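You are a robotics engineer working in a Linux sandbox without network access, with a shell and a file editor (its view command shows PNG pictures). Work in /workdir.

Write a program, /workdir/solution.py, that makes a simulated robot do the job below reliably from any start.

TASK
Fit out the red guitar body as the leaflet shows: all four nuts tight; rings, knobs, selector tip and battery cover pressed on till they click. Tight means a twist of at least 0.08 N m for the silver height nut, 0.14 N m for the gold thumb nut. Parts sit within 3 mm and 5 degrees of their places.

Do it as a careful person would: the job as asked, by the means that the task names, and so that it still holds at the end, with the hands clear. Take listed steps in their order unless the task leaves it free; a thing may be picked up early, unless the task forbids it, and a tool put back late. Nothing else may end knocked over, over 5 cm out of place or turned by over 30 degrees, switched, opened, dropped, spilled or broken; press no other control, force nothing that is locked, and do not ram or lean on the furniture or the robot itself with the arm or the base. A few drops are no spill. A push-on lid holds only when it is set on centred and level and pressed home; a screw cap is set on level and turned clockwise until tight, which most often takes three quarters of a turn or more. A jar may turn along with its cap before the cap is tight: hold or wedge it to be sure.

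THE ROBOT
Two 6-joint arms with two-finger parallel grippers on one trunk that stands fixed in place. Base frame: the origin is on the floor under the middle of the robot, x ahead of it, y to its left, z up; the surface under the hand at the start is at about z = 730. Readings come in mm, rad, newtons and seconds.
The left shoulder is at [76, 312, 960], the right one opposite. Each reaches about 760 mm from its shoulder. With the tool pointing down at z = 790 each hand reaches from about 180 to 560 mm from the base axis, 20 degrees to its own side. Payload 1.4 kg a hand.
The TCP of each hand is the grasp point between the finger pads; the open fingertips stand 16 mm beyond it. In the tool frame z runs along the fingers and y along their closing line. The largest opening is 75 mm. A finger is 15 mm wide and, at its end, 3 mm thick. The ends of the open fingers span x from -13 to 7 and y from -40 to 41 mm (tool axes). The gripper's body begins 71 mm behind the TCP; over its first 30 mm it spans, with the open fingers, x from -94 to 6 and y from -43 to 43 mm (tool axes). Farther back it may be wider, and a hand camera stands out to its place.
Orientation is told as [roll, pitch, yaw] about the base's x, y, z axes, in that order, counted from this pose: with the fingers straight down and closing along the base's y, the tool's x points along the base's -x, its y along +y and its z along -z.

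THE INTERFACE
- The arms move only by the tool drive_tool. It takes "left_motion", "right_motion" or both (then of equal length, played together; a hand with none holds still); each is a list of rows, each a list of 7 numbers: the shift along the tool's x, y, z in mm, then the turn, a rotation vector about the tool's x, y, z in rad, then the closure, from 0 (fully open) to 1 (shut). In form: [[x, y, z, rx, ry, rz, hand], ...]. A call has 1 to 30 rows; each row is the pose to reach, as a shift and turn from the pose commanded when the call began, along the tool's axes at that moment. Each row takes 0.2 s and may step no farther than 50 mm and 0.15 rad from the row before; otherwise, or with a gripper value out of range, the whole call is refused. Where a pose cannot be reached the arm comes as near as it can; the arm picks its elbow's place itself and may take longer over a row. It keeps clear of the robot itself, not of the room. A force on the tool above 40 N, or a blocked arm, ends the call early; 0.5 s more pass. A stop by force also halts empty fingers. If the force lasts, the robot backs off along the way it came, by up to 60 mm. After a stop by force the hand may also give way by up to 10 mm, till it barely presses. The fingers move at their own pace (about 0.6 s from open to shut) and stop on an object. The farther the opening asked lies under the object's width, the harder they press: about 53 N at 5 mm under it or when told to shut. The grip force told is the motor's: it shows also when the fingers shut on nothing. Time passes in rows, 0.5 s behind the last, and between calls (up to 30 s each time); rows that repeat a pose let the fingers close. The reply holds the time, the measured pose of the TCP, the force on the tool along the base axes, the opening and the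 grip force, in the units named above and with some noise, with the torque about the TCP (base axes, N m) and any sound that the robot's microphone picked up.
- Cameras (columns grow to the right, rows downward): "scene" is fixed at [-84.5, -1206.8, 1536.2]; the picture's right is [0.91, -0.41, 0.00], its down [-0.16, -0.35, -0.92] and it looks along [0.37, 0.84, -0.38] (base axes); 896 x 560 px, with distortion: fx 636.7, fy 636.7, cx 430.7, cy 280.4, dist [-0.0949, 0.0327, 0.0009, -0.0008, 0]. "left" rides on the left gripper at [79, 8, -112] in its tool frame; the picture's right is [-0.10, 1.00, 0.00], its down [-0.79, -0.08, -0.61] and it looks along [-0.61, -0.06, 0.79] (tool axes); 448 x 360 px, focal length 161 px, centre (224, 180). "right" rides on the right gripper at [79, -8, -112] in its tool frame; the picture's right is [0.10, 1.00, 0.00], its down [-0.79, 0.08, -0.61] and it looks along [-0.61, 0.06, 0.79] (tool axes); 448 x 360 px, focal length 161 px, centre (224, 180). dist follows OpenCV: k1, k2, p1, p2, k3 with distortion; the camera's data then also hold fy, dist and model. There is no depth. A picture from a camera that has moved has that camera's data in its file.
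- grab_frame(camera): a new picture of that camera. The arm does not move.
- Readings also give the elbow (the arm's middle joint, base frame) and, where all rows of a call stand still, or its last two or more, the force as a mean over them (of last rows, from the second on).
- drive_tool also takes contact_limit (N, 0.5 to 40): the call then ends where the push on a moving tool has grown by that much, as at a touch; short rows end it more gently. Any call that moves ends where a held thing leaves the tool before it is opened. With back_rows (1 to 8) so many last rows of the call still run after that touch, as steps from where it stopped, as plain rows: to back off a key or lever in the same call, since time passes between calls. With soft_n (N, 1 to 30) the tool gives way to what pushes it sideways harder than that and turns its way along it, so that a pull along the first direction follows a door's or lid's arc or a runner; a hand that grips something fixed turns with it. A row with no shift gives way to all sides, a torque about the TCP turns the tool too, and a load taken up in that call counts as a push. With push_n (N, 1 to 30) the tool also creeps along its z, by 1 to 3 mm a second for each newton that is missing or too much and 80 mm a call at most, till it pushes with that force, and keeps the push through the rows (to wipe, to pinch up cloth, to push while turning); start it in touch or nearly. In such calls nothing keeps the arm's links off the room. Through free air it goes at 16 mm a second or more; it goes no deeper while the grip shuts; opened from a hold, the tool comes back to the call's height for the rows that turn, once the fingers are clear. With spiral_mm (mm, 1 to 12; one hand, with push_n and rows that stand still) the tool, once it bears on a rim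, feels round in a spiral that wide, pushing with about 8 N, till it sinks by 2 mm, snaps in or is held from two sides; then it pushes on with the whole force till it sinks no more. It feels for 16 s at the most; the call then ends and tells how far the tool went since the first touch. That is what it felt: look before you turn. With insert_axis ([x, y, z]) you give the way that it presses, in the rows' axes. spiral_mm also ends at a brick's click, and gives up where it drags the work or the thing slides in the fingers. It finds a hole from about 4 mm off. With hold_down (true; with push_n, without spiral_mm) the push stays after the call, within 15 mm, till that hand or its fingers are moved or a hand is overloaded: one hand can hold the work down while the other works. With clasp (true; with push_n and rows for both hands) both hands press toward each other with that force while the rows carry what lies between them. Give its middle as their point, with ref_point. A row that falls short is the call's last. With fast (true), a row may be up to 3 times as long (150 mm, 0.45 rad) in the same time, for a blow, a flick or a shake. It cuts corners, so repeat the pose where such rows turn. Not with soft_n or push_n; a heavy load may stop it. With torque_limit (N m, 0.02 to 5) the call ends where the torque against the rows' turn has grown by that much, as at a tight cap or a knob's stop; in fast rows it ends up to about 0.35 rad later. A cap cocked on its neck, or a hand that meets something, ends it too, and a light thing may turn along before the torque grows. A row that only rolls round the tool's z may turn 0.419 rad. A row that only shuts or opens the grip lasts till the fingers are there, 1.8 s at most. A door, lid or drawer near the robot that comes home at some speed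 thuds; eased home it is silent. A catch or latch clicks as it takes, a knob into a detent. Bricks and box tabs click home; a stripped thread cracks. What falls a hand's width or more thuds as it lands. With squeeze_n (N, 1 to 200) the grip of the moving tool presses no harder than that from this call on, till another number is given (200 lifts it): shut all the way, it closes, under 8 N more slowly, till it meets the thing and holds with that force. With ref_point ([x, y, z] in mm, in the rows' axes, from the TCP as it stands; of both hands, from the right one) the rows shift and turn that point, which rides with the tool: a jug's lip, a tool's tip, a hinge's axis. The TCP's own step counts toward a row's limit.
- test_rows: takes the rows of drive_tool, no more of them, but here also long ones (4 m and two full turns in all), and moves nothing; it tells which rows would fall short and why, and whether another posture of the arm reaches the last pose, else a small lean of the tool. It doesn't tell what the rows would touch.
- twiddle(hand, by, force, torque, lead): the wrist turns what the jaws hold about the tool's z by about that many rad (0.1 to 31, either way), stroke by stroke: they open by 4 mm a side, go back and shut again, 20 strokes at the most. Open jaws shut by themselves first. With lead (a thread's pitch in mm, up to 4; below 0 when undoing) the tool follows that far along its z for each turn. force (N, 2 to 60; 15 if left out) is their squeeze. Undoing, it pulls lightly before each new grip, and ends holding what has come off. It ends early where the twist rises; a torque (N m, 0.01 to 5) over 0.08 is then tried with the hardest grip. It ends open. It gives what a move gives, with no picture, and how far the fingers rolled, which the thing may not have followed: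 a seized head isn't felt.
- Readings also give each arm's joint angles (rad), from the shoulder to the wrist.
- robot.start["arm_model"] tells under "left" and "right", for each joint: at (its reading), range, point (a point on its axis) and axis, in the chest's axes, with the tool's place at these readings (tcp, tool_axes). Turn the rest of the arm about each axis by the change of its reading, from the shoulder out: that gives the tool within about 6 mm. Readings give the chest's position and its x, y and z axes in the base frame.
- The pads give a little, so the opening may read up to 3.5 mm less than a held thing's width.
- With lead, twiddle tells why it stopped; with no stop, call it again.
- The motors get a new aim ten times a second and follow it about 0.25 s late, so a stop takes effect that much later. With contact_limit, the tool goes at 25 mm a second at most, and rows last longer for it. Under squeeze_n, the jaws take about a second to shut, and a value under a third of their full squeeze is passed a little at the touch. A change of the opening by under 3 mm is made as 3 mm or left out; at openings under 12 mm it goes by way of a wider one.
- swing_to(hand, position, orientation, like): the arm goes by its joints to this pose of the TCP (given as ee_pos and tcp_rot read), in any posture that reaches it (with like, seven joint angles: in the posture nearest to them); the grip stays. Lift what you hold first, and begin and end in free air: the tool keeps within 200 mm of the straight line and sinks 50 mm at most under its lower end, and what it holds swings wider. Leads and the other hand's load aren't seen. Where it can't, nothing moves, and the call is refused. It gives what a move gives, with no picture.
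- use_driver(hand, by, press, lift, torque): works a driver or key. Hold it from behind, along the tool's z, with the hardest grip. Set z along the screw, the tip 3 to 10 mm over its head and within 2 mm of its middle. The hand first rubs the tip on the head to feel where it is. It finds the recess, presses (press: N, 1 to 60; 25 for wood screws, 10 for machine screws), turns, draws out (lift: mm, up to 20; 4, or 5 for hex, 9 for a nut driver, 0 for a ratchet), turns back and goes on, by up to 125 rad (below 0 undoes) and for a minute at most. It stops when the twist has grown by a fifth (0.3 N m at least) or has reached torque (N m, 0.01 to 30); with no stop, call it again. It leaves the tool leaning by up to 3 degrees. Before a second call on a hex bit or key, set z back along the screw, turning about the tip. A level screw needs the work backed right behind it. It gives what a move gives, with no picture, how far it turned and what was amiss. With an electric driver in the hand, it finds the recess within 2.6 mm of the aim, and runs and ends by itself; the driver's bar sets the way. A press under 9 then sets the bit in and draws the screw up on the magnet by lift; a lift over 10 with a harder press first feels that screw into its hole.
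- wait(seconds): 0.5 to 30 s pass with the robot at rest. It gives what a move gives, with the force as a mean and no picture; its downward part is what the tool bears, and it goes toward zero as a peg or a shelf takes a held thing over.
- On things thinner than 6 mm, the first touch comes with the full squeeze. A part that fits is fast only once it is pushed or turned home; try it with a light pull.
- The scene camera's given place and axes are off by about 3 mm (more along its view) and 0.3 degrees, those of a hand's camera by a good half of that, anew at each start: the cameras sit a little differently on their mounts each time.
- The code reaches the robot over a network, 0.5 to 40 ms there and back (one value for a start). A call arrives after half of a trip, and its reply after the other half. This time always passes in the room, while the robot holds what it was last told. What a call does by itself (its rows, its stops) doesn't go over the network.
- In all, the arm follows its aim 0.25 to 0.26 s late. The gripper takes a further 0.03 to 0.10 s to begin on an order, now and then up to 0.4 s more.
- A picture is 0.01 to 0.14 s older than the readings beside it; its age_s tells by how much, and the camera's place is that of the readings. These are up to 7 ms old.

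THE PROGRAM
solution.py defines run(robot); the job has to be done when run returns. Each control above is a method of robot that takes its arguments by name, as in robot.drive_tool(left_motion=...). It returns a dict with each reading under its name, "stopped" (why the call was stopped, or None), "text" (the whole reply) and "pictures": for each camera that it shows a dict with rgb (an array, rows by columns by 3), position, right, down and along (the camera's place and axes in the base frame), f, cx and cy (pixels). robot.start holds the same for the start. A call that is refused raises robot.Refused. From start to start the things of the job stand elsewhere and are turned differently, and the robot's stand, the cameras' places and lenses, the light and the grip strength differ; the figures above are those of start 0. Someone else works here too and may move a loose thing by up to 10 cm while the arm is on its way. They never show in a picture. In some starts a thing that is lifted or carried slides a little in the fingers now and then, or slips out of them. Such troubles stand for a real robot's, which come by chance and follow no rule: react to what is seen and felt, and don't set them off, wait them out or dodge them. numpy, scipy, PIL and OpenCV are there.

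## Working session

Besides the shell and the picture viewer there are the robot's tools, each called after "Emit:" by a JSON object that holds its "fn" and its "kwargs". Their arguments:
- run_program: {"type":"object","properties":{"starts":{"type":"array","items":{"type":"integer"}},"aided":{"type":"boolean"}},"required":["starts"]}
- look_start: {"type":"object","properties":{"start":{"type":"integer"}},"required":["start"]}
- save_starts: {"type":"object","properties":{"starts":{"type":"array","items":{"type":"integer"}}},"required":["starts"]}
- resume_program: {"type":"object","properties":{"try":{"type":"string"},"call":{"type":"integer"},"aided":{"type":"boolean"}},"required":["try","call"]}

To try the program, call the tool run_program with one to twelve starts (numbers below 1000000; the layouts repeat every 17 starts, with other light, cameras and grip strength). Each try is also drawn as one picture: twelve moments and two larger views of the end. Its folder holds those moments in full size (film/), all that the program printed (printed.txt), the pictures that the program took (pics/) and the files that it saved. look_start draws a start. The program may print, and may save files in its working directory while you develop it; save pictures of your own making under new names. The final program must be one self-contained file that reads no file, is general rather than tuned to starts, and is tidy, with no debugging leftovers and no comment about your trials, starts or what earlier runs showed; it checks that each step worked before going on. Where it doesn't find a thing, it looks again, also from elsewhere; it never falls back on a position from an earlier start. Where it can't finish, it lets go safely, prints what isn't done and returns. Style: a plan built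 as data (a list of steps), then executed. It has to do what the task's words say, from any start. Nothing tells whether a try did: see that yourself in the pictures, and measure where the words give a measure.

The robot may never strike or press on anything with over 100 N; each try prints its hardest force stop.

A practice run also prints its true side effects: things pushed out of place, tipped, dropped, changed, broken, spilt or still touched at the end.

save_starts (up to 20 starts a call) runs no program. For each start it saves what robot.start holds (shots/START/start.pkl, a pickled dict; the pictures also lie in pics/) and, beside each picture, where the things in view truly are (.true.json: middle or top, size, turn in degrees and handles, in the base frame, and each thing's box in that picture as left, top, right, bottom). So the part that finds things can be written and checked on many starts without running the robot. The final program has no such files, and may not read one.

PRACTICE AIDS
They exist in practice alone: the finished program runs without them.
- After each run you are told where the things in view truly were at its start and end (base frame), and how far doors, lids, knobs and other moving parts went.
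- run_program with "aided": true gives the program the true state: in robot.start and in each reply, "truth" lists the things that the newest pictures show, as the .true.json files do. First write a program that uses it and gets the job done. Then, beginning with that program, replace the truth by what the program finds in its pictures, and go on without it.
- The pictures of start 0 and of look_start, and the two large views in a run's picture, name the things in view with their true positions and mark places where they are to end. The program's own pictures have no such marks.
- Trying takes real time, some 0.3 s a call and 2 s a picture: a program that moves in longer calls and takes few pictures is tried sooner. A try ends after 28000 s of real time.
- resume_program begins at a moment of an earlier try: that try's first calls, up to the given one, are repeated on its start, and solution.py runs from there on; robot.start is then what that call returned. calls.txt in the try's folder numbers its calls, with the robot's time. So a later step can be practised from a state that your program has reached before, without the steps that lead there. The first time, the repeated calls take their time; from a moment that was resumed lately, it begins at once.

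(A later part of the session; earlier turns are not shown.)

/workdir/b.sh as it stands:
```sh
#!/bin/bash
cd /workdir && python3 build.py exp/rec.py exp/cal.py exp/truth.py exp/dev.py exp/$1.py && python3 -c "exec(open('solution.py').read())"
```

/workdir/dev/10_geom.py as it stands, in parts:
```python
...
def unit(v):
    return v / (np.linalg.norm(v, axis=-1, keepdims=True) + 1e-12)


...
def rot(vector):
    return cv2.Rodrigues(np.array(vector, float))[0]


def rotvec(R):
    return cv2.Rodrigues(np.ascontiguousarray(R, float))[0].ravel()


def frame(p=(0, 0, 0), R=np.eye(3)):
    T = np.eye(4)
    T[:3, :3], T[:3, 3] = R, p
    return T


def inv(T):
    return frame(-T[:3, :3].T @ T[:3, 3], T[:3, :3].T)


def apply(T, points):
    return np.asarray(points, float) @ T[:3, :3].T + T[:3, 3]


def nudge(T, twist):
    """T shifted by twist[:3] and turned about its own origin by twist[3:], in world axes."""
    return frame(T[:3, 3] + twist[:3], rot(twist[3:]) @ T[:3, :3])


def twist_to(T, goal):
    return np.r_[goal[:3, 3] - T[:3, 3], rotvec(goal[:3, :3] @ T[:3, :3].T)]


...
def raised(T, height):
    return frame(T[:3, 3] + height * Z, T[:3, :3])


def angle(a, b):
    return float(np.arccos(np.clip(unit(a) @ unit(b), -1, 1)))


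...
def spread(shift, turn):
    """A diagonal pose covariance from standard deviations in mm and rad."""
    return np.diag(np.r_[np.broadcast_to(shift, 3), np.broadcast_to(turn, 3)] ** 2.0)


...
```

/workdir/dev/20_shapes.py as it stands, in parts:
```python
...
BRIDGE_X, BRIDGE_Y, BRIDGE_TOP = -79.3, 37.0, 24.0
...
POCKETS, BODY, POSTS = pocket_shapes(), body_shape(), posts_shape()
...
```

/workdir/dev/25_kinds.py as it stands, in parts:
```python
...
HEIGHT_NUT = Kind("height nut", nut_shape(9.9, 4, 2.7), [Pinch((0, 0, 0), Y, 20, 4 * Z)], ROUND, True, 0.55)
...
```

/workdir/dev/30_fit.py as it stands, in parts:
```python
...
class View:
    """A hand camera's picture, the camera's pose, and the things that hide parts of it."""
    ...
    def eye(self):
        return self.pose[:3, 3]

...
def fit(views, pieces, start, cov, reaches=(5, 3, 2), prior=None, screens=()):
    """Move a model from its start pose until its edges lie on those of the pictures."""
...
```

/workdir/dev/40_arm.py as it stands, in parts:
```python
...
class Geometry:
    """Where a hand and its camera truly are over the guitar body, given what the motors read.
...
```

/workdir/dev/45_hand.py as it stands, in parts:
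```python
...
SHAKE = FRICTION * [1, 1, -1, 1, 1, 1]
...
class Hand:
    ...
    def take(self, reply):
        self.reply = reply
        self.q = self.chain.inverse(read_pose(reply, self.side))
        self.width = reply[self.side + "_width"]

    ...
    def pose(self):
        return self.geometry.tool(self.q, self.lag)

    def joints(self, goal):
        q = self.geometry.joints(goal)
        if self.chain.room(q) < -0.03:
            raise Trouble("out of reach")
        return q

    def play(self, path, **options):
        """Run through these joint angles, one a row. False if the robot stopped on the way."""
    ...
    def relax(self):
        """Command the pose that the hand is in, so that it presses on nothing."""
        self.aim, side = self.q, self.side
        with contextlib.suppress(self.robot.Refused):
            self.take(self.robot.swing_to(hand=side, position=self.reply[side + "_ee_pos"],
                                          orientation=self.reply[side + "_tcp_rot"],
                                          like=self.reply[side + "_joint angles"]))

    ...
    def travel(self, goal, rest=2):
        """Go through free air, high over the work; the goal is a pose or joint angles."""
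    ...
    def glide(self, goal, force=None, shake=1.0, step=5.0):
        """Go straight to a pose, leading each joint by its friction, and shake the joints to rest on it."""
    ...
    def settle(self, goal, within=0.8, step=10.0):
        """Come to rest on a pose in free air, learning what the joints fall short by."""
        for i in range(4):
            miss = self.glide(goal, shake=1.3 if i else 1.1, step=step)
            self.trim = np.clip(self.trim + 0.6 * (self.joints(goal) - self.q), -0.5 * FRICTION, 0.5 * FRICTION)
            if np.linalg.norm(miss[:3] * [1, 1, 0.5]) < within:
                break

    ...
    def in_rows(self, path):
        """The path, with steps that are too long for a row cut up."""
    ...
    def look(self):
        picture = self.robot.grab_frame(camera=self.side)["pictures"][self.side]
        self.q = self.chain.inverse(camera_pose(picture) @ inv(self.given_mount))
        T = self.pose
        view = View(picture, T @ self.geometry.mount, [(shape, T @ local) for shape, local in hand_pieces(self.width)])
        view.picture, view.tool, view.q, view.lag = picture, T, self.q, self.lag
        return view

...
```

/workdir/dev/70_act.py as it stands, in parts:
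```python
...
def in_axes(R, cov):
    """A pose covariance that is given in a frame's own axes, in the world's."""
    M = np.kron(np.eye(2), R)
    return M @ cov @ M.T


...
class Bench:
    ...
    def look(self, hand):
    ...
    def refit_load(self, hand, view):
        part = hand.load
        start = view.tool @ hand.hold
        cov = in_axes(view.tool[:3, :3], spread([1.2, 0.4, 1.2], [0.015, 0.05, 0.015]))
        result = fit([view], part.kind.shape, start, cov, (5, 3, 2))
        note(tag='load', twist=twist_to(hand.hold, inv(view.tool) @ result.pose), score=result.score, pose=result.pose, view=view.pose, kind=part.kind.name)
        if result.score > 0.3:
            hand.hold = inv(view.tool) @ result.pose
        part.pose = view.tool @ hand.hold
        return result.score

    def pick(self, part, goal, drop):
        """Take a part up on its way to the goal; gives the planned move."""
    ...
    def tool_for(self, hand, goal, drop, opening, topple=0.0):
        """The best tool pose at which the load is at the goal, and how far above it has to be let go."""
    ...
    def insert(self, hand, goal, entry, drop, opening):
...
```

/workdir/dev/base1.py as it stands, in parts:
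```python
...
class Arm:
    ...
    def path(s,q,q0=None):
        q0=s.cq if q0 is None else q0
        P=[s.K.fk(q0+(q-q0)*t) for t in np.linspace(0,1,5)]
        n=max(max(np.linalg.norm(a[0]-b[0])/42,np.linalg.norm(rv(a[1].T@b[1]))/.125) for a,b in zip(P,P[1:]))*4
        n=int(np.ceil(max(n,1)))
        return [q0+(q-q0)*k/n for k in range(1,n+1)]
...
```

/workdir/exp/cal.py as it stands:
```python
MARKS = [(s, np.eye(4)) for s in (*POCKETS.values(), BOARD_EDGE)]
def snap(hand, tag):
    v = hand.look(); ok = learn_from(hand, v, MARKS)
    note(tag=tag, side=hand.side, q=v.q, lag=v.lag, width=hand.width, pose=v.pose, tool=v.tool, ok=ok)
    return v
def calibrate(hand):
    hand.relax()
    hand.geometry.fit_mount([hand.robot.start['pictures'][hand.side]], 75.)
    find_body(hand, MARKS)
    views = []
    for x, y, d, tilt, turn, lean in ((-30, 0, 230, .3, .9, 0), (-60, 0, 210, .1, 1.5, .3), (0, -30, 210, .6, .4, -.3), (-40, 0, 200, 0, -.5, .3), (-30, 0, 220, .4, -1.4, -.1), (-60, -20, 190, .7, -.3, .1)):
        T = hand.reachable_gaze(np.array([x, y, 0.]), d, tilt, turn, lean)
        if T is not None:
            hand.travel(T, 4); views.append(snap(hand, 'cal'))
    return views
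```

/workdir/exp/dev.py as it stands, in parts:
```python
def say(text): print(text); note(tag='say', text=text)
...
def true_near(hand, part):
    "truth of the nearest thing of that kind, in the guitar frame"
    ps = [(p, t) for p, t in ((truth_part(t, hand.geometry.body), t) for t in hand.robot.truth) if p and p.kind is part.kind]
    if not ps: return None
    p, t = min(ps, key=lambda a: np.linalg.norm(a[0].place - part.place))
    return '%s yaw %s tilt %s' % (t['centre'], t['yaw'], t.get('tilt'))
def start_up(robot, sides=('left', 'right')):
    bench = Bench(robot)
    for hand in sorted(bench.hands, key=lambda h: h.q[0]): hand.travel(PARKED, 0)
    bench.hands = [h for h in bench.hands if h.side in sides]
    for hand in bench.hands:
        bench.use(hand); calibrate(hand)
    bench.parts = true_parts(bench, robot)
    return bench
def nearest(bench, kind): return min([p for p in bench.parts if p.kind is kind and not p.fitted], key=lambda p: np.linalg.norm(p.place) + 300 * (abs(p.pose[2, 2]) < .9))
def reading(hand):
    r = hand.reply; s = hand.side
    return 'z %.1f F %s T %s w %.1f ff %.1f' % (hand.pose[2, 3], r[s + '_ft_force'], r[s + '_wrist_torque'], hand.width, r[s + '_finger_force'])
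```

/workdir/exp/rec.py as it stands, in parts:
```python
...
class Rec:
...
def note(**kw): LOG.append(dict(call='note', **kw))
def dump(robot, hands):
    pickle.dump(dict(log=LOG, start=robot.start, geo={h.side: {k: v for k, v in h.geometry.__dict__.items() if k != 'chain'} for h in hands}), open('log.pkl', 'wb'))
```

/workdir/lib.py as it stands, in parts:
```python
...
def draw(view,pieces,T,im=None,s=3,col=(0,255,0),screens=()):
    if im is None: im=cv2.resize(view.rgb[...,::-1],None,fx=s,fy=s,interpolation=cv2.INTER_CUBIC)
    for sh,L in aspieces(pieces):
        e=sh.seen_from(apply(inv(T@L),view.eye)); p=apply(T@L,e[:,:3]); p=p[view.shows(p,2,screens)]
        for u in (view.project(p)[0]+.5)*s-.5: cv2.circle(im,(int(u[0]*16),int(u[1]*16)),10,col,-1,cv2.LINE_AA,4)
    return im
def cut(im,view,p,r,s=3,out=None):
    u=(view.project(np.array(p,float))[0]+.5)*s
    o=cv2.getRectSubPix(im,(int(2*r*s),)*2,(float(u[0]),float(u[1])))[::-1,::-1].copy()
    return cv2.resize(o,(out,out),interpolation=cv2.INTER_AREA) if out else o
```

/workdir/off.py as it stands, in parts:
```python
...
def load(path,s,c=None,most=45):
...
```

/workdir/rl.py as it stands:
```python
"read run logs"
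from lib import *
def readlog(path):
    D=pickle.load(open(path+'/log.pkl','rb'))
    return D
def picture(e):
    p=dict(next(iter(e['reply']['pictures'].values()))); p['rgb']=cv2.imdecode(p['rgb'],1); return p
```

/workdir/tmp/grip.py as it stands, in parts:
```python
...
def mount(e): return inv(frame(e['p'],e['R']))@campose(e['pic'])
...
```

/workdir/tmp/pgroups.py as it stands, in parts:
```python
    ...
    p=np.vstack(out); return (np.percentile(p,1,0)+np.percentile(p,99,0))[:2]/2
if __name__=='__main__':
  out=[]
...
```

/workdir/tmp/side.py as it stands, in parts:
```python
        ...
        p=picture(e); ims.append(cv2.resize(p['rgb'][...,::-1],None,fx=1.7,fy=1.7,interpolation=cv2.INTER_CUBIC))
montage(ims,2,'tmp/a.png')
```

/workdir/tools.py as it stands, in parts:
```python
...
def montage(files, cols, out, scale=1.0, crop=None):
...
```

Emit:
{"fn": "run_program", "kwargs": {"starts": [16,9], "aided": true}}

```text
start 16: the program ran to its end; ended at 189 s after 99 calls; force stops 0; side effects: none; picture: runs/012_start16/film.png
truly, at the start (base frame, mm): black guitar pickup middle [414.0, 262.0, 755.0], turned -58.0 degrees; silver guitar pickup middle [436.0, 195.0, 755.0], turned -90.0 degrees; silver guitar bridge middle [549.0, 120.0, 747.0], turned -90.0 degrees; gold tailpiece middle [436.0, 122.0, 748.0], turned -90.0 degrees; silver control plate middle [506.0, -478.0, 758.0], turned -61.0 degrees; pickup selector middle [411.0, -570.0, 746.0], turned -59.0 degrees; blue preamp battery middle [525.0, -355.0, 750.0], turned 22.0 degrees; cream pickup ring middle [605.0, 330.0, 742.0], turned 78.0 degrees; cream pickup ring middle [598.0, 200.0, 746.0], turned -24.0 degrees; silver height nut middle [280.0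, 334.0, 734.0], turned 75.0 degrees; gold thumb nut middle [346.0, 218.0, 748.0], turned -21.0 degrees; silver height nut middle [286.0, 115.0, 746.0], turned -169.0 degrees; gold thumb nut middle [284.0, -79.0, 748.0], turned 118.0 degrees; black control knob middle [425.0, -315.0, 750.0], turned -141.0 degrees; black control knob middle [269.0, -418.0, 738.0], turned 18.0 degrees; orange selector tip middle [469.0, -547.0, 736.0], turned -68.0 degrees
truly, at the end (base frame, mm): black guitar pickup middle [414.0, 262.0, 755.0], turned -58.0 degrees; silver guitar pickup middle [436.0, 195.0, 755.0], turned -90.0 degrees; silver guitar bridge middle [549.0, 120.0, 747.0], turned -90.0 degrees; gold tailpiece middle [466.0, 20.0, 787.0], turned -90.0 degrees; silver control plate middle [506.0, -478.0, 758.0], turned -61.0 degrees; pickup selector middle [411.0, -570.0, 746.0], turned -59.0 degrees; blue preamp battery middle [525.0, -355.0, 750.0], turned 22.0 degrees; cream pickup ring middle [598.0, 200.0, 746.0], turned -24.0 degrees; gold thumb nut middle [346.0, 218.0, 748.0], turned -21.0 degrees; silver height nut middle [435.0, -58.0, 782.0], turned 131.0 degrees; gold thumb nut middle [431.0, 40.0, 788.0], turned -92.0 degrees; black control knob middle [425.0, -315.0, 750.0], turned -141.0 degrees; black control knob middle [269.0, -418.0, 738.0], turned 18.0 degrees; orange selector tip middle [469.0, -547.0, 736.0], turned -68.0 degrees; black battery cover middle [378.0, -429.0, 751.0], turned 154.0 degrees; red travel guitar body middle [467.0, -108.0, 773.0], turned -90.0 degrees
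tailpiece
  hover score 0.78
  left cost 1.8 tilt 0.12 final True miss [-0.5 -0.4  0.2] width 17.3 of 18
  insert to 21.0: miss [-0.4 -0.5  2.1] [-0.1  0.   0. ] F [3.1, -1.8, -1.2] None
  insert to -1.0: miss [0.5 0.3 1.9] [ 0. -0. -0.] F [-4.2, 1.5, -1.9] None
[466.0, 20.0, 790.0] yaw -90.0 tilt 2
2
right_joint angles: [-0.745, 0.063, 0.0, 1.745, 1.347, 1.573, 0.012]
right_elbow: [87.1, -325.1, 1223.2]
left joints allow a turn about the tool's z of: [2.618, -1.396]
chest position: [0.0, 0.0, 959.8]
chest axes: [[1.0, 0.0, 0.0], [0.0, 1.0, 0.0], [0.0, 0.0, 1.0]]
head pan, tilt: [-0.202, 1.119]
[466.0, 20.0, 787.0] yaw -90.0 tilt 0
height nut
  hover score 0.78
  hover score 0.79
  hover score 0.64
  left cost 2.7 tilt 0.01 final True miss [-0.3  0.4  0.5] width 17.3 of 20
  insert to 17.5: miss [1.5 1.5 3.7] [ 0.4 -0.3 -0.1] F [1.4, -1.1, 0.2] None
  insert to -1.0: miss [ 2.   2.1 18.7] [ 0.7 -0.7  0.1] F [-1.8, 1.4, 3.9] None
[429.0, -33.0, 805.0] yaw -67.0 tilt 8
_joint angles: [-0.745, 0.059, 0.0, 1.747, 1.349, 1.573, 0.01]
right_elbow: [85.9, -324.0, 1224.2]
left joints allow a turn about the tool's z of: [1.222, -0.524]
chest position: [-0.1, 0.0, 959.8]
chest axes: [[1.0, 0.0, 0.0001], [0.0, 1.0, 0.0], [-0.0001, 0.0, 1.0]]
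head pan, tilt: [-0.202, 1.119]
[435.0, -58.0, 782.0] yaw 131.0 tilt 180
thumb nut
  hover score 0.72
  hover score 0.76
  left cost 2.0 tilt 0.01 final True miss [-0.3 -0.6 -1.2] width 19.0 of 21
  insert to 8.0: miss [-0.1 -0.1  1.1] [ 0.  -0.1  0.1] F [-1.1, 0.9, -0.5] None
  insert to -1.0: miss [-0.1  1.6  8.6] [ 0.4 -0.3  0.2] F [-1.9, 1.4, 2.8] None
[426.0, 22.0, 810.0] yaw 15.0 tilt 5
0
right_joint angles: [-0.747, 0.059, 0.0, 1.747, 1.349, 1.573, 0.009]
right_elbow: [85.9, -324.0, 1224.2]
left joints allow a turn about the tool's z of: [1.571, -2.443]
chest position: [0.0, 0.0, 959.8]
chest axes: [[1.0, 0.0, 0.0], [0.0, 1.0, 0.0], [0.0, 0.0, 1.0]]
head pan, tilt: [-0.202, 1.119]
[431.0, 40.0, 788.0] yaw -92.0 tilt 90

start 9: the program ran to its end; ended at 135 s after 71 calls; force stops 0; side effects: none; picture: runs/012_start9/film.png
truly, at the start (base frame, mm): black guitar pickup middle [436.0, 425.0, 755.0], turned -90.0 degrees; silver guitar pickup middle [439.0, 356.0, 755.0], turned -123.0 degrees; silver guitar bridge middle [505.0, 451.0, 747.0], turned -16.0 degrees; gold tailpiece middle [295.0, 455.0, 748.0], turned 21.0 degrees; silver control plate middle [615.0, -261.0, 754.0], turned 120.0 degrees; pickup selector middle [579.0, -341.0, 763.0], turned 171.0 degrees; blue preamp battery middle [455.0, -304.0, 750.0], turned 83.0 degrees; cream pickup ring middle [604.0, 371.0, 747.0], turned -128.0 degrees; silver height nut middle [282.0, 169.0, 746.0], turned -36.0 degrees; gold thumb nut middle [263.0, 77.0, 740.0], turned -82.0 degrees; silver height nut middle [435.0, 273.0, 746.0], turned -15.0 degrees; gold thumb nut middle [623.0, 240.0, 736.0], turned 94.0 degrees; black control knob middle [337.0, -161.0, 750.0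], turned 9.0 degrees; black control knob middle [492.0, -206.0, 750.0], turned 88.0 degrees; orange selector tip middle [455.0, -225.0, 748.0], turned 124.0 degrees; black battery cover middle [405.0, -380.0, 748.0], turned 8.0 degrees
truly, at the end (base frame, mm): gold tailpiece middle [467.0, 170.0, 787.0], turned 90.0 degrees; silver control plate middle [615.0, -261.0, 754.0], turned 120.0 degrees; pickup selector middle [579.0, -341.0, 763.0], turned 171.0 degrees; blue preamp battery middle [455.0, -304.0, 750.0], turned 83.0 degrees; silver height nut middle [429.0, 123.0, 789.0], turned -84.0 degrees; gold thumb nut middle [263.0, 77.0, 740.0], turned -82.0 degrees; silver height nut middle [435.0, 273.0, 746.0], turned -15.0 degrees; black control knob middle [337.0, -161.0, 750.0], turned 9.0 degrees; black control knob middle [492.0, -206.0, 750.0], turned 88.0 degrees; orange selector tip middle [455.0, -225.0, 748.0], turned 124.0 degrees; black battery cover middle [405.0, -380.0, 748.0], turned 8.0 degrees; red travel guitar body middle [467.0, 42.0, 773.0], turned -90.0 degrees; travel guitar work board middle [446.0, 40.0, 746.0], turned -90.0 degrees; travel guitar leaflet middle [794.0, 42.0, 863.0], turned -80.0 degrees; black power plug middle [640.0, -229.0, 736.0], turned 1.0 degrees; black power plug middle [682.0, -229.0, 736.0], turned 0.0 degrees
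tailpiece
  hover score 0.83
  left cost 1.5 tilt 0.00 final True miss [-0.  -0.1  0.1] width 17.2 of 18
  insert to 21.0: miss [-0.7  0.4  1.5] [ 0.2 -0.1 -0. ] F [0.7, -1.2, -1.5] None
  insert to -1.0: miss [0.1 0.8 1.5] [ 0.2 -0.1  0.1] F [3.1, -0.7, -1.4] None
[467.0, 170.0, 788.0] yaw 90.0 tilt 1

right_joint angles: [-0.747, 0.059, 0.0, 1.754, 1.342, 1.581, -0.003]
right_elbow: [86.0, -323.8, 1224.0]
left joints allow a turn about the tool's z of: [2.443, -1.745]
chest position: [-0.0, 0.0, 959.9]
chest axes: [[1.0, 0.0, 0.0], [0.0, 1.0, 0.0], [0.0, 0.0, 1.0]]
head pan, tilt: [0.173, 1.052]
[467.0, 170.0, 787.0] yaw 90.0 tilt 0
height nut
  hover score 0.72
  hover score 0.68
  hover score 0.73
  left cost 2.2 tilt 0.00 final True miss [-0.7 -2.  -1.3] width 17.6 of 20
  insert to 17.5: miss [-1.2 -0.4 -0.2] [0.1 0.1 0.2] F [-0.8, 0.6, -0.1] None
  insert to -1.0: miss [-0.  -0.5  5.2] [0.1 0.2 0.1] F [1.3, -0.6, 1.2] None
[429.0, 123.0, 789.0] yaw -85.0 tilt 0
_joint angles: [-0.749, 0.056, 0.0, 1.752, 1.342, 1.58, -0.002]
right_elbow: [84.9, -324.2, 1224.1]
left joints allow a turn about the tool's z of: [0.698, -3.491]
chest position: [-0.0, 0.0, 959.9]
chest axes: [[1.0, 0.0, 0.0001], [0.0, 1.0, 0.0], [-0.0001, 0.0, 1.0]]
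head pan, tilt: [0.173, 1.052]
[429.0, 123.0, 789.0] yaw -84.0 tilt 0
thumb nut
Traceback (most recent call last):
  File "solution.py", line 1315, in run
    move = bench.pick(part, goal, drop)
  File "solution.py", line 1189, in pick
    raise Trouble(f"no way was found to take the {part.kind.name}")
<run_path>.Trouble: no way was found to take the thumb nut
```

```bash
cd /workdir && cat > vl.py <<'E'
"overlay of the fit notes of a run: vl.py RUN first last [radius]"
from rl import *
def show(run,a,b,r=45,tags=('load','fit'),out='tmp/a.png',s=4,cols=4,kind=None):
    d=readlog(run); ims=[]; pic=None; K={k.name:k for k in globals().values() if isinstance(k,Kind)}
    for e in d['log']:
        if e['call']=='grab_frame': pic=e
        if e.get('tag') in tags and a<=pic['n']<=b and kind in (None,e['kind']):
            v=View(picture(pic),e['view']); im=draw(v,K[e['kind']].shape,e['pose'],s=s)
            im=draw(v,[(p,np.eye(4)) for p in (POSTS,*POCKETS.values())],np.eye(4),im,s,(255,255,0))
            c=cut(im,v,e['pose'][:3,3]-[0,0,8*(e['tag']=='load')],r,s,380); cv2.putText(c,'%d %s %.2f'%(pic['n'],e['tag'],e['score']),(4,16),0,.55,(0,255,255),2); ims.append(c)
            if 'twist' in e: print(pic['n'],e['kind'],e['twist'][:3],np.degrees(e['twist'][3:]),'%.2f'%e['score'],e['pose'][:3,3])
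    montage(ims,cols,out)
if __name__=='__main__': show('runs/'+sys.argv[1],int(sys.argv[2]),int(sys.argv[3]),*map(int,sys.argv[4:5]),**({'kind':sys.argv[5]} if len(sys.argv)>5 else {}))
E
python3 vl.py 012_start16 40 999 40
```

```text
57 height nut [-0.93 -0.32  0.3 ] [-0.41  3.58  0.02] 0.71 [-220.11 -178.26   -2.01]
59 height nut [-0.35 -0.02  0.51] [-0.03  2.59  0.  ] 0.64 [-72.5  -38.8   60.82]
64 height nut [0.13 0.08 0.12] [ 0.02  1.   -0.  ] 0.63 [-77.85 -36.99  36.23]
86 thumb nut [-1.55 -0.15  0.36] [ 0.05  4.19 -0.01] 0.75 [ -28.05 -180.79   -1.45]
88 thumb nut [-0.1  -0.16  0.64] [-0.19  1.38  0.02] 0.69 [-123.1   -39.93   65.92]
92 thumb nut [-0.56  0.06  0.7 ] [-0.13 -0.25  0.02] 0.67 [-127.29  -40.17   39.72]
```

View /workdir/tmp/a.png

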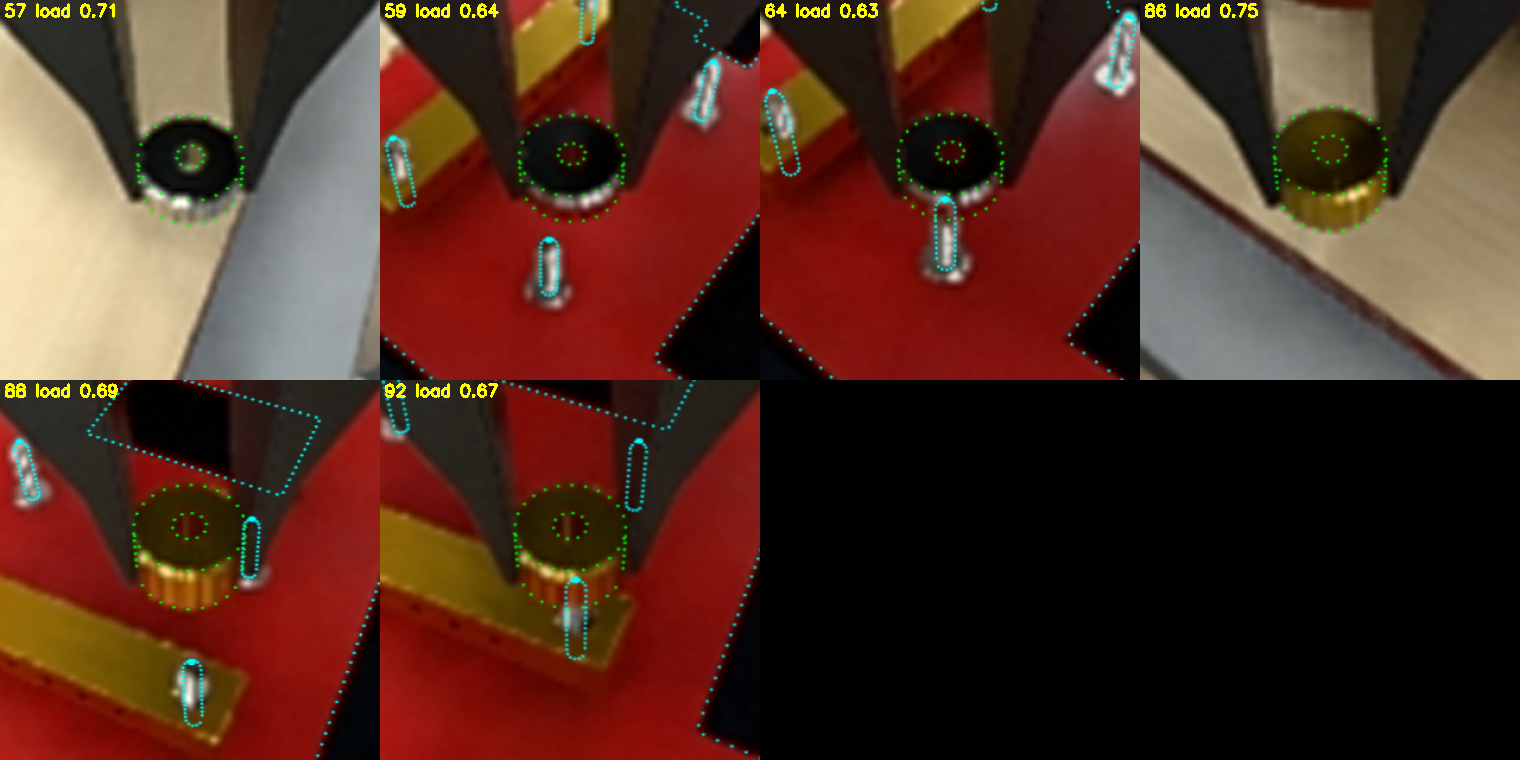

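```bash
cd /workdir && python3 vl.py 012_start9 0 999 50; python3 - <<'E'
import sys; sys.path.insert(0,'/workdir')
from rl import *
for s in (9,16):
    d=readlog(f'runs/012_start{s}'); g=d['geo']['left']; print(s,g['body'][:3,3],np.degrees(rotvec(g['body'][:3,:3])),'mount',g['mount'][:3,3], g['errors'][:6]*1e3,g['errors'][6:11]*1e3,g['errors'][11:14])
    for e in d['log']:
        if e['call']=='grab_frame': pic=e
        if e.get('tag')=='load':
            T={'tailpiece':'gold tailpiece','height nut':'silver height nut','thumb nut':'gold thumb nut'}[e['kind']]
            ts=[t for t in pic['reply']['truth'] if t['name']==T and t['centre'][2]>765]
            body=frame([*g['body'][:2,3],778],rot(-np.pi/2*Z))
            print(pic['n'],e['kind'],e['twist'][:3],np.degrees(e['twist'][3:]),'est',e['pose'][:3,3],'true',[(apply(inv(body),t['centre']).round(1),t['tilt']) for t in ts])
    print([t for t in pic['reply']['truth'] if 'body' in t['name'] or 'board' in t['name']])
E
```

```text
26 tailpiece [ 1.6   0.05 -0.79] [-0.08  0.34  0.04] 0.86 [-411.82 -169.4     2.54]
28 tailpiece [ 0.27 -0.08 -0.36] [-0.11  0.19  0.28] 0.81 [-124.77   -0.6    61.63]
32 tailpiece [ 0.   -0.11 -0.13] [-0.18 -0.43  0.09] 0.80 [-126.86    0.53   43.25]
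56 height nut [ 0.29 -0.28  0.35] [-0.18  0.16  0.  ] 0.70 [-123.38 -183.35   -1.3 ]
58 height nut [-0.43  0.28 -0.03] [ 0.02  0.51 -0.  ] 0.77 [-74.63 -37.15  57.21]
63 height nut [0.   0.03 0.09] [ 0.    0.32 -0.  ] 0.76 [-77.29 -37.51  35.69]
9 [465.92  42.44 775.87] [ -0.82   0.32 -89.87] mount [  81.11    9.19 -113.78] [ -0.09  -7.57   5.99 -12.09   1.04  13.03] [   0.95    0.09    9.87   22.37 -424.56] [ 0.58 -0.39  0.05]
26 tailpiece [ 1.6   0.05 -0.79] [-0.08  0.34  0.04] est [-411.82 -169.4     2.54] true [(array([-412.6, -169.9,    2. ]), 0)]
28 tailpiece [ 0.27 -0.08 -0.36] [-0.11  0.19  0.28] est [-124.77   -0.6    61.63] true [(array([-125.6,   -0.9,   62. ]), 1)]
32 tailpiece [ 0.   -0.11 -0.13] [-0.18 -0.43  0.09] est [-126.86    0.53   43.25] true [(array([-127.6,    0.1,   44. ]), 0)]
56 height nut [ 0.29 -0.28  0.35] [-0.18  0.16  0.  ] est [-123.38 -183.35   -1.3 ] true [(array([-124.6, -182.9,   -1. ]), 0)]
58 height nut [-0.43  0.28 -0.03] [ 0.02  0.51 -0.  ] est [-74.63 -37.15  57.21] true [(array([-76.6, -36.9,  58. ]), 1)]
63 height nut [0.   0.03 0.09] [ 0.    0.32 -0.  ] est [-77.29 -37.51  35.69] true [(array([-78.6, -36.9,  36. ]), 1)]
[]
16 [ 459.4  -108.35  774.54] [ -0.6    0.45 -89.96] mount [  76.97    7.7  -107.97] [-0.22  1.38  1.98 23.4   2.9  14.99] [   0.63    0.26   13.17   26.88 -481.46] [-0.74 -0.08 -0.08]
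26 tailpiece [-0.42 -0.19  0.02] [-0.27 -0.83  0.01] est [-229.26  -29.91   -1.61] true [(array([-230.4,  -24.4,    0. ]), 0)]
28 tailpiece [-0.04 -0.01  0.89] [-0.02 -0.94 -0.05] est [-121.95   -0.17   59.65] true [(array([-123.4,    5.6,   62. ]), 1)]
32 tailpiece [-0.21 -0.03  0.07] [ 0.05 -0.47  0.04] est [-126.36    0.22   42.46] true [(array([-128.4,    5.6,   45. ]), 1)]
57 height nut [-0.93 -0.32  0.3 ] [-0.41  3.58  0.02] est [-220.11 -178.26   -2.01] true [(array([-222.4, -171.4,    0. ]), 1)]
59 height nut [-0.35 -0.02  0.51] [-0.03  2.59  0.  ] est [-72.5  -38.8   60.82] true [(array([-73.4, -33.4,  64. ]), 4)]
64 height nut [0.13 0.08 0.12] [ 0.02  1.   -0.  ] est [-77.85 -36.99  36.23] true [(array([-78.4, -31.4,  39. ]), 7)]
86 thumb nut [-1.55 -0.15  0.36] [ 0.05  4.19 -0.01] est [ -28.05 -180.79   -1.45] true [(array([ -29.4, -175.4,    0. ]), 0)]
88 thumb nut [-0.1  -0.16  0.64] [-0.19  1.38  0.02] est [-123.1   -39.93   65.92] true [(array([-126.4,  -34.4,   69. ]), 5)]
92 thumb nut [-0.56  0.06  0.7 ] [-0.13 -0.25  0.02] est [-127.29  -40.17   39.72] true [(array([-131.4,  -34.4,   43. ]), 5)]
[]
```

```bash
cd /workdir && python3 - <<'E'
import json
for t in json.load(open('shots/14/pics/000_scene.true.json'))['things']+json.load(open('shots/16/pics/000_right.true.json'))['things']:
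    if 'body' in t['name'] or 'board' in t['name'] or 'leaflet' in t['name']: print(t)
import pickle
for s in (9,16):
    st=pickle.load(open(f'shots/{s}/start.pkl','rb')); print({k:v for k,v in st['pictures']['left'].items() if k!='rgb'})
import sys; sys.path.insert(0,'/workdir')
from rl import *
d=readlog('runs/012_start16')
print([t for e in d['log'] for t in (e.get('reply') or {}).get('truth') or [] if 'body' in t['name']][:1])
for s in (9,16):
    st=pickle.load(open(f'shots/{s}/start.pkl','rb')); print(Geometry(st,'left').mount[:3,3])
E
python3 - <<'E'
p='/workdir/dev/70_act.py'; s=open(p).read()
a=s.index("        start = view.tool @ hand.hold\n"); b=s.index("        note(tag='load'")
s=s[:a]+'''        start = view.tool @ hand.hold
        sight = unit(start[:3, 3] - view.eye)
        cov = in_axes(view.tool[:3, :3], spread([1.2, 0.5, 1.2], [0.01, 0.012, 0.015]))
        cov[:3, :3] -= 0.9 * np.outer(cov[:3, :3] @ sight, cov[:3, :3] @ sight) / (sight @ cov[:3, :3] @ sight)
        result = fit([view], part.kind.shape, start, cov, (5, 3, 2))
'''+s[b:]
open(p,'w').write(s)
E
cat > exp/m2.py <<'E'
def run(robot):
    robot = Rec(robot); bench = None; rng = np.random.default_rng(3)
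    try:
        bench = start_up(robot, ('left',)); h = bench.hands[0]
        kind, at, entry, drop = HEIGHT_NUT, (BRIDGE_X, -BRIDGE_Y, 5.5), 22.5, 2
        part = nearest(bench, kind); goal = frame(at)
        move = bench.pick(part, goal, drop)
        tool, lift = bench.tool_for(h, goal, 4, 36.); goal = tool @ h.hold
        say('tilt %.2f' % angle(tool[:3, 2], -Z))
        h.travel(raised(tool, entry + 15), 3); view = bench.look(h); bench.refit_load(h, view)
        for k in range(18):
            tool = h.pose @ inv(view.tool) @ goal @ inv(h.hold) if k == 0 else tool
            a = rng.uniform(0, 6.3); r = (0, 2., 3.5)[k // 3 % 3]; T = nudge(tool, np.r_[r * np.cos(a), r * np.sin(a), 0, 0, 0, 0])
            h.settle(raised(T, entry + 4)); t0 = robot.t
            mode = k % 3
            if mode < 2:
                down = h.pose[:3, :3].T @ -Z
                rep = robot.drive_tool(left_motion=[[0, 0, 0, 0, 0, 0, 1.]] * 4, push_n=3, spiral_mm=(4, 8)[mode], insert_axis=down.tolist()); h.take(rep)
                txt = ' | '.join(l for l in rep['text'].split('\n') if not l.startswith(('left_', 'right_', 'chest', 'head', 't:', 'left joints')))
            else:
                q = h.joints(raised(T, entry - 6)); txt = ''
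                t = np.arange(40); path = [h.joints(nudge(raised(T, entry - 7), np.r_[(2 + i / 5) * np.cos(i * .8), (2 + i / 5) * np.sin(i * .8), 0, 0, 0, 0])) + h.trim + .9 * SHAKE * (-1) ** i for i in t]
                h.play(h.in_rows(path + [q] * 2))
            e = twist_to(tool, h.pose)
            say('%d m%d r%.1f %.0fs end %s %s | %s' % (k, mode, r, robot.t - t0, e[:3], reading(h), txt[:200]))
            h.relax(); h.glide(raised(h.pose, entry + 8 - e[2]), shake=0)
            if k % 3 == 2:
                view = bench.look(h); say(true_near(h, part)); hold = h.hold; bench.refit_load(h, view); h.hold = hold
    except Exception:
        traceback.print_exc()
    dump(robot, bench.hands)
E
./b.sh m2
```

```text
{'name': 'travel guitar work board', 'centre': [446.0, -60.0, 746.0], 'size': [850.0, 330.0, 32.0], 'yaw': -90.0, 'tilt': 0, 'foot_top_z': [730.0, 762.0], 'box': [346, 314, 623, 490]}
{'position': array([ 215.6,  271. , 1137.7]), 'right': array([0.1002, 0.995 , 0.0042]), 'down': array([ 0.7857, -0.0817,  0.6131]), 'along': array([ 0.6104, -0.0582, -0.79  ]), 'f': 161.4, 'cx': 224.0, 'cy': 180.0, 'age_s': 0.034}
{'position': array([ 202.4,  442.9, 1101.5]), 'right': array([0.086 , 0.9963, 0.0067]), 'down': array([ 0.7922, -0.0724,  0.6059]), 'along': array([ 0.6042, -0.0468, -0.7955]), 'f': 161.4, 'cx': 224.0, 'cy': 180.0, 'age_s': 0.038}
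[]
[  79.59    6.89 -112.13]
[  78.21    7.62 -112.5 ]
```

Emit:
{"fn": "run_program", "kwargs": {"starts": [16,4], "aided": true}}

```text
start 16: the program ran to its end; ended at 348 s after 109 calls; force stops 0; side effects: guitar body is still touched; guitar wheel1 is still touched; picture: runs/013_start16/film.png
truly, at the start (base frame, mm): black guitar pickup middle [414.0, 262.0, 755.0], turned -58.0 degrees; silver guitar pickup middle [436.0, 195.0, 755.0], turned -90.0 degrees; silver guitar bridge middle [549.0, 120.0, 747.0], turned -90.0 degrees; gold tailpiece middle [436.0, 122.0, 748.0], turned -90.0 degrees; silver control plate middle [506.0, -478.0, 758.0], turned -61.0 degrees; pickup selector middle [411.0, -570.0, 746.0], turned -59.0 degrees; blue preamp battery middle [525.0, -355.0, 750.0], turned 22.0 degrees; cream pickup ring middle [605.0, 330.0, 742.0], turned 78.0 degrees; cream pickup ring middle [598.0, 200.0, 746.0], turned -24.0 degrees; silver height nut middle [280.0, 334.0, 734.0], turned 75.0 degrees; gold thumb nut middle [346.0, 218.0, 748.0], turned -21.0 degrees; silver height nut middle [286.0, 115.0, 746.0], turned -169.0 degrees; gold thumb nut middle [284.0, -79.0, 748.0], turned 118.0 degrees; black control knob middle [425.0, -315.0, 750.0], turned -141.0 degrees; black control knob middle [269.0, -418.0, 738.0], turned 18.0 degrees; orange selector tip middle [469.0, -547.0, 736.0], turned -68.0 degrees
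truly, at the end (base frame, mm): black guitar pickup middle [414.0, 262.0, 755.0], turned -58.0 degrees; silver guitar pickup middle [436.0, 195.0, 755.0], turned -90.0 degrees; silver guitar bridge middle [549.0, 120.0, 747.0], turned -90.0 degrees; gold tailpiece middle [436.0, 122.0, 748.0], turned -90.0 degrees; silver control plate middle [506.0, -478.0, 758.0], turned -61.0 degrees; pickup selector middle [411.0, -570.0, 746.0], turned -59.0 degrees; blue preamp battery middle [525.0, -355.0, 750.0], turned 22.0 degrees; cream pickup ring middle [605.0, 330.0, 742.0], turned 78.0 degrees; silver height nut middle [280.0, 334.0, 734.0], turned 75.0 degrees; gold thumb nut middle [346.0, 218.0, 748.0], turned -21.0 degrees; silver height nut middle [435.0, -34.0, 806.0], turned -68.0 degrees; gold thumb nut middle [284.0, -79.0, 748.0], turned 118.0 degrees; black control knob middle [425.0, -315.0, 750.0], turned -141.0 degrees; black control knob middle [269.0, -418.0, 738.0], turned 18.0 degrees; orange selector tip middle [469.0, -547.0, 736.0], turned -68.0 degrees; black battery cover middle [378.0, -429.0, 751.0], turned 154.0 degrees
0.2] width 17.7 of 20
tilt 0.00
0 m0 r0.0 19s end [ 1.2  6.4 19.3] z 38.1 F [-3.0, 1.3, 5.3] T [0.1, 0.08, 0.08] w 17.7 ff 55.3 | the left tool went since the first touch: [0.4, 0.0, 0.1]
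1 m1 r0.0 18s end [-0.2  8.8 19.2] z 38.0 F [-10.1, 7.2, 4.8] T [-0.02, 0.04, 0.06] w 17.7 ff 55.4 | the left tool went since the first touch: [1.4, -0.2, -0.1]
2 m2 r0.0 9s end [ 3.6  3.7 27.3] z 46.1 F [0.3, -0.5, 1.0] T [-0.07, 0.0, 0.01] w 17.7 ff 55.2 | 
[432.0, -31.0, 814.0] yaw -66.0 tilt 3
3 m0 r2.0 5s end [-0.9  0.3  4. ] z 22.8 F [-0.5, 0.3, 2.0] T [0.01, -0.06, -0.02] w 17.7 ff 54.9 | the left tool went since the first touch: [0.5, 0.8, -15.3] | stopped in row 4 (left hand): it sank and bears again, or is held from two sides; the commanded pose is now the measured one
4 m1 r2.0 18s end [ 1.8  5.6 18.8] z 37.6 F [-8.1, 7.4, 5.6] T [-0.05, 0.02, -0.04] w 17.7 ff 55.1 | the left tool went since the first touch: [2.0, 1.1, 0.0]
5 m2 r2.0 10s end [ 6.9  1.9 28.1] z 46.9 F [-4.4, 2.5, 1.3] T [-0.04, 0.0, 0.02] w 17.7 ff 55.1 | 
[430.0, -34.0, 816.0] yaw -67.0 tilt 1
6 m0 r3.5 19s end [-0.4  7.7 18.6] z 37.4 F [-2.2, 2.1, 6.6] T [0.11, 0.05, -0.03] w 17.7 ff 54.5 | the left tool went since the first touch: [0.4, -0.2, -0.1]
7 m1 r3.5 19s end [ 1.2  8.2 18.3] z 37.1 F [-11.0, 8.3, 5.9] T [0.02, 0.06, 0.02] w 17.7 ff 54.8 | the left tool went since the first touch: [1.4, 0.6, -0.2]
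8 m2 r3.5 10s end [ 4.8 -2.9 26.1] z 45.0 F [-5.3, 4.0, 0.8] T [-0.06, -0.05, 0.03] w 17.7 ff 55.2 | 
[425.0, -34.0, 816.0] yaw -67.0 tilt 1
9 m0 r0.0 19s end [ 1.4  7.3 18.3] z 37.1 F [1.2, -0.8, 8.0] T [0.18, 0.07, 0.01] w 17.7 ff 54.7 | the left tool went since the first touch: [0.3, -0.1, -0.1]
10 m1 r0.0 19s end [ 6.6  7.2 17.7] z 36.6 F [-8.7, 8.6, 5.5] T [0.04, 0.02, -0.03] w 17.7 ff 54.6 | the left tool went since the first touch: [0.5, -0.1, -1.5]
Traceback (most recent call last):
  File "solution.py", line 1336, in run
    h.relax(); h.glide(raised(h.pose, entry + 8 - e[2]), shake=0)
               ~~~~~~~^^^^^^^^^^^^^^^^^^^^^^^^^^^^^^^^^^^^^^^^^^^
  File "solution.py", line 855, in glide
    line = np.array([self.q, *self.line(start, goal, n)])
                              ~~~~~~~~~^^^^^^^^^^^^^^^^
  File "solution.py", line 834, in line
    return [self.joints(nudge(start, twist * t)) for t in np.linspace(0, 1, n + 1)[1:]]
            ~~~~~~~~~~~^^^^^^^^^^^^^^^^^^^^^^^^^
  File "solution.py", line 792, in joints
    raise Trouble("out of reach")
<run_path>.Trouble: out of reach

start 4: the program ran to its end; ended at 56 s after 30 calls; force stops 0; side effects: guitar wheel1 is still touched; picture: runs/013_start4/film.png
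truly, at the start (base frame, mm): black guitar pickup middle [531.0, 351.0, 755.0], turned -18.0 degrees; silver guitar pickup middle [536.0, 245.0, 755.0], turned -90.0 degrees; silver guitar bridge middle [724.0, 11.0, 735.0], turned -3.0 degrees; gold tailpiece middle [536.0, 172.0, 748.0], turned -90.0 degrees; silver control plate middle [518.0, -421.0, 758.0], turned 91.0 degrees; pickup selector middle [494.0, -277.0, 763.0], turned 73.0 degrees; blue preamp battery middle [363.0, -38.0, 738.0], turned -81.0 degrees; cream pickup ring middle [630.0, 362.0, 746.0], turned 49.0 degrees; cream pickup ring middle [653.0, 174.0, 746.0], turned -115.0 degrees; silver height nut middle [362.0, 246.0, 734.0], turned 109.0 degrees; gold thumb nut middle [388.0, 72.0, 748.0], turned -131.0 degrees; silver height nut middle [410.0, 248.0, 746.0], turned -166.0 degrees; gold thumb nut middle [403.0, 330.0, 748.0], turned 64.0 degrees; black control knob middle [737.0, -301.0, 740.0], turned -79.0 degrees; black control knob middle [549.0, -260.0, 750.0], turned -167.0 degrees; orange selector tip middle [421.0, -251.0, 748.0], turned 177.0 degrees
truly, at the end (base frame, mm): black guitar pickup middle [531.0, 351.0, 755.0], turned -18.0 degrees; silver guitar pickup middle [536.0, 245.0, 755.0], turned -90.0 degrees; silver guitar bridge middle [724.0, 11.0, 735.0], turned -3.0 degrees; gold tailpiece middle [536.0, 172.0, 748.0], turned -90.0 degrees; silver control plate middle [518.0, -421.0, 758.0], turned 91.0 degrees; pickup selector middle [494.0, -277.0, 763.0], turned 73.0 degrees; blue preamp battery middle [363.0, -38.0, 738.0], turned -81.0 degrees; cream pickup ring middle [630.0, 362.0, 746.0], turned 49.0 degrees; cream pickup ring middle [653.0, 174.0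, 746.0], turned -115.0 degrees; silver height nut middle [362.0, 246.0, 734.0], turned 109.0 degrees; gold thumb nut middle [388.0, 72.0, 748.0], turned -131.0 degrees; silver height nut middle [412.0, 246.0, 779.0], turned -168.0 degrees; gold thumb nut middle [403.0, 330.0, 748.0], turned 64.0 degrees; black control knob middle [737.0, -301.0, 740.0], turned -79.0 degrees; black control knob middle [549.0, -260.0, 750.0], turned -167.0 degrees; orange selector tip middle [421.0, -251.0, 748.0], turned 177.0 degrees
  hover score 0.76
  hover score 0.78
  left cost 3.6 tilt 0.12 final True miss [0.3 0.4 1.1] width 18.4 of 20
Traceback (most recent call last):
  File "solution.py", line 1318, in run
    tool, lift = bench.tool_for(h, goal, 4, 36.); goal = tool @ h.hold
                 ~~~~~~~~~~~~~~^^^^^^^^^^^^^^^^^
  File "solution.py", line 1219, in tool_for
    raise Trouble(f"the {kind.name} can't be brought to its place in this hold")
<run_path>.Trouble: the height nut can't be brought to its place in this hold
```

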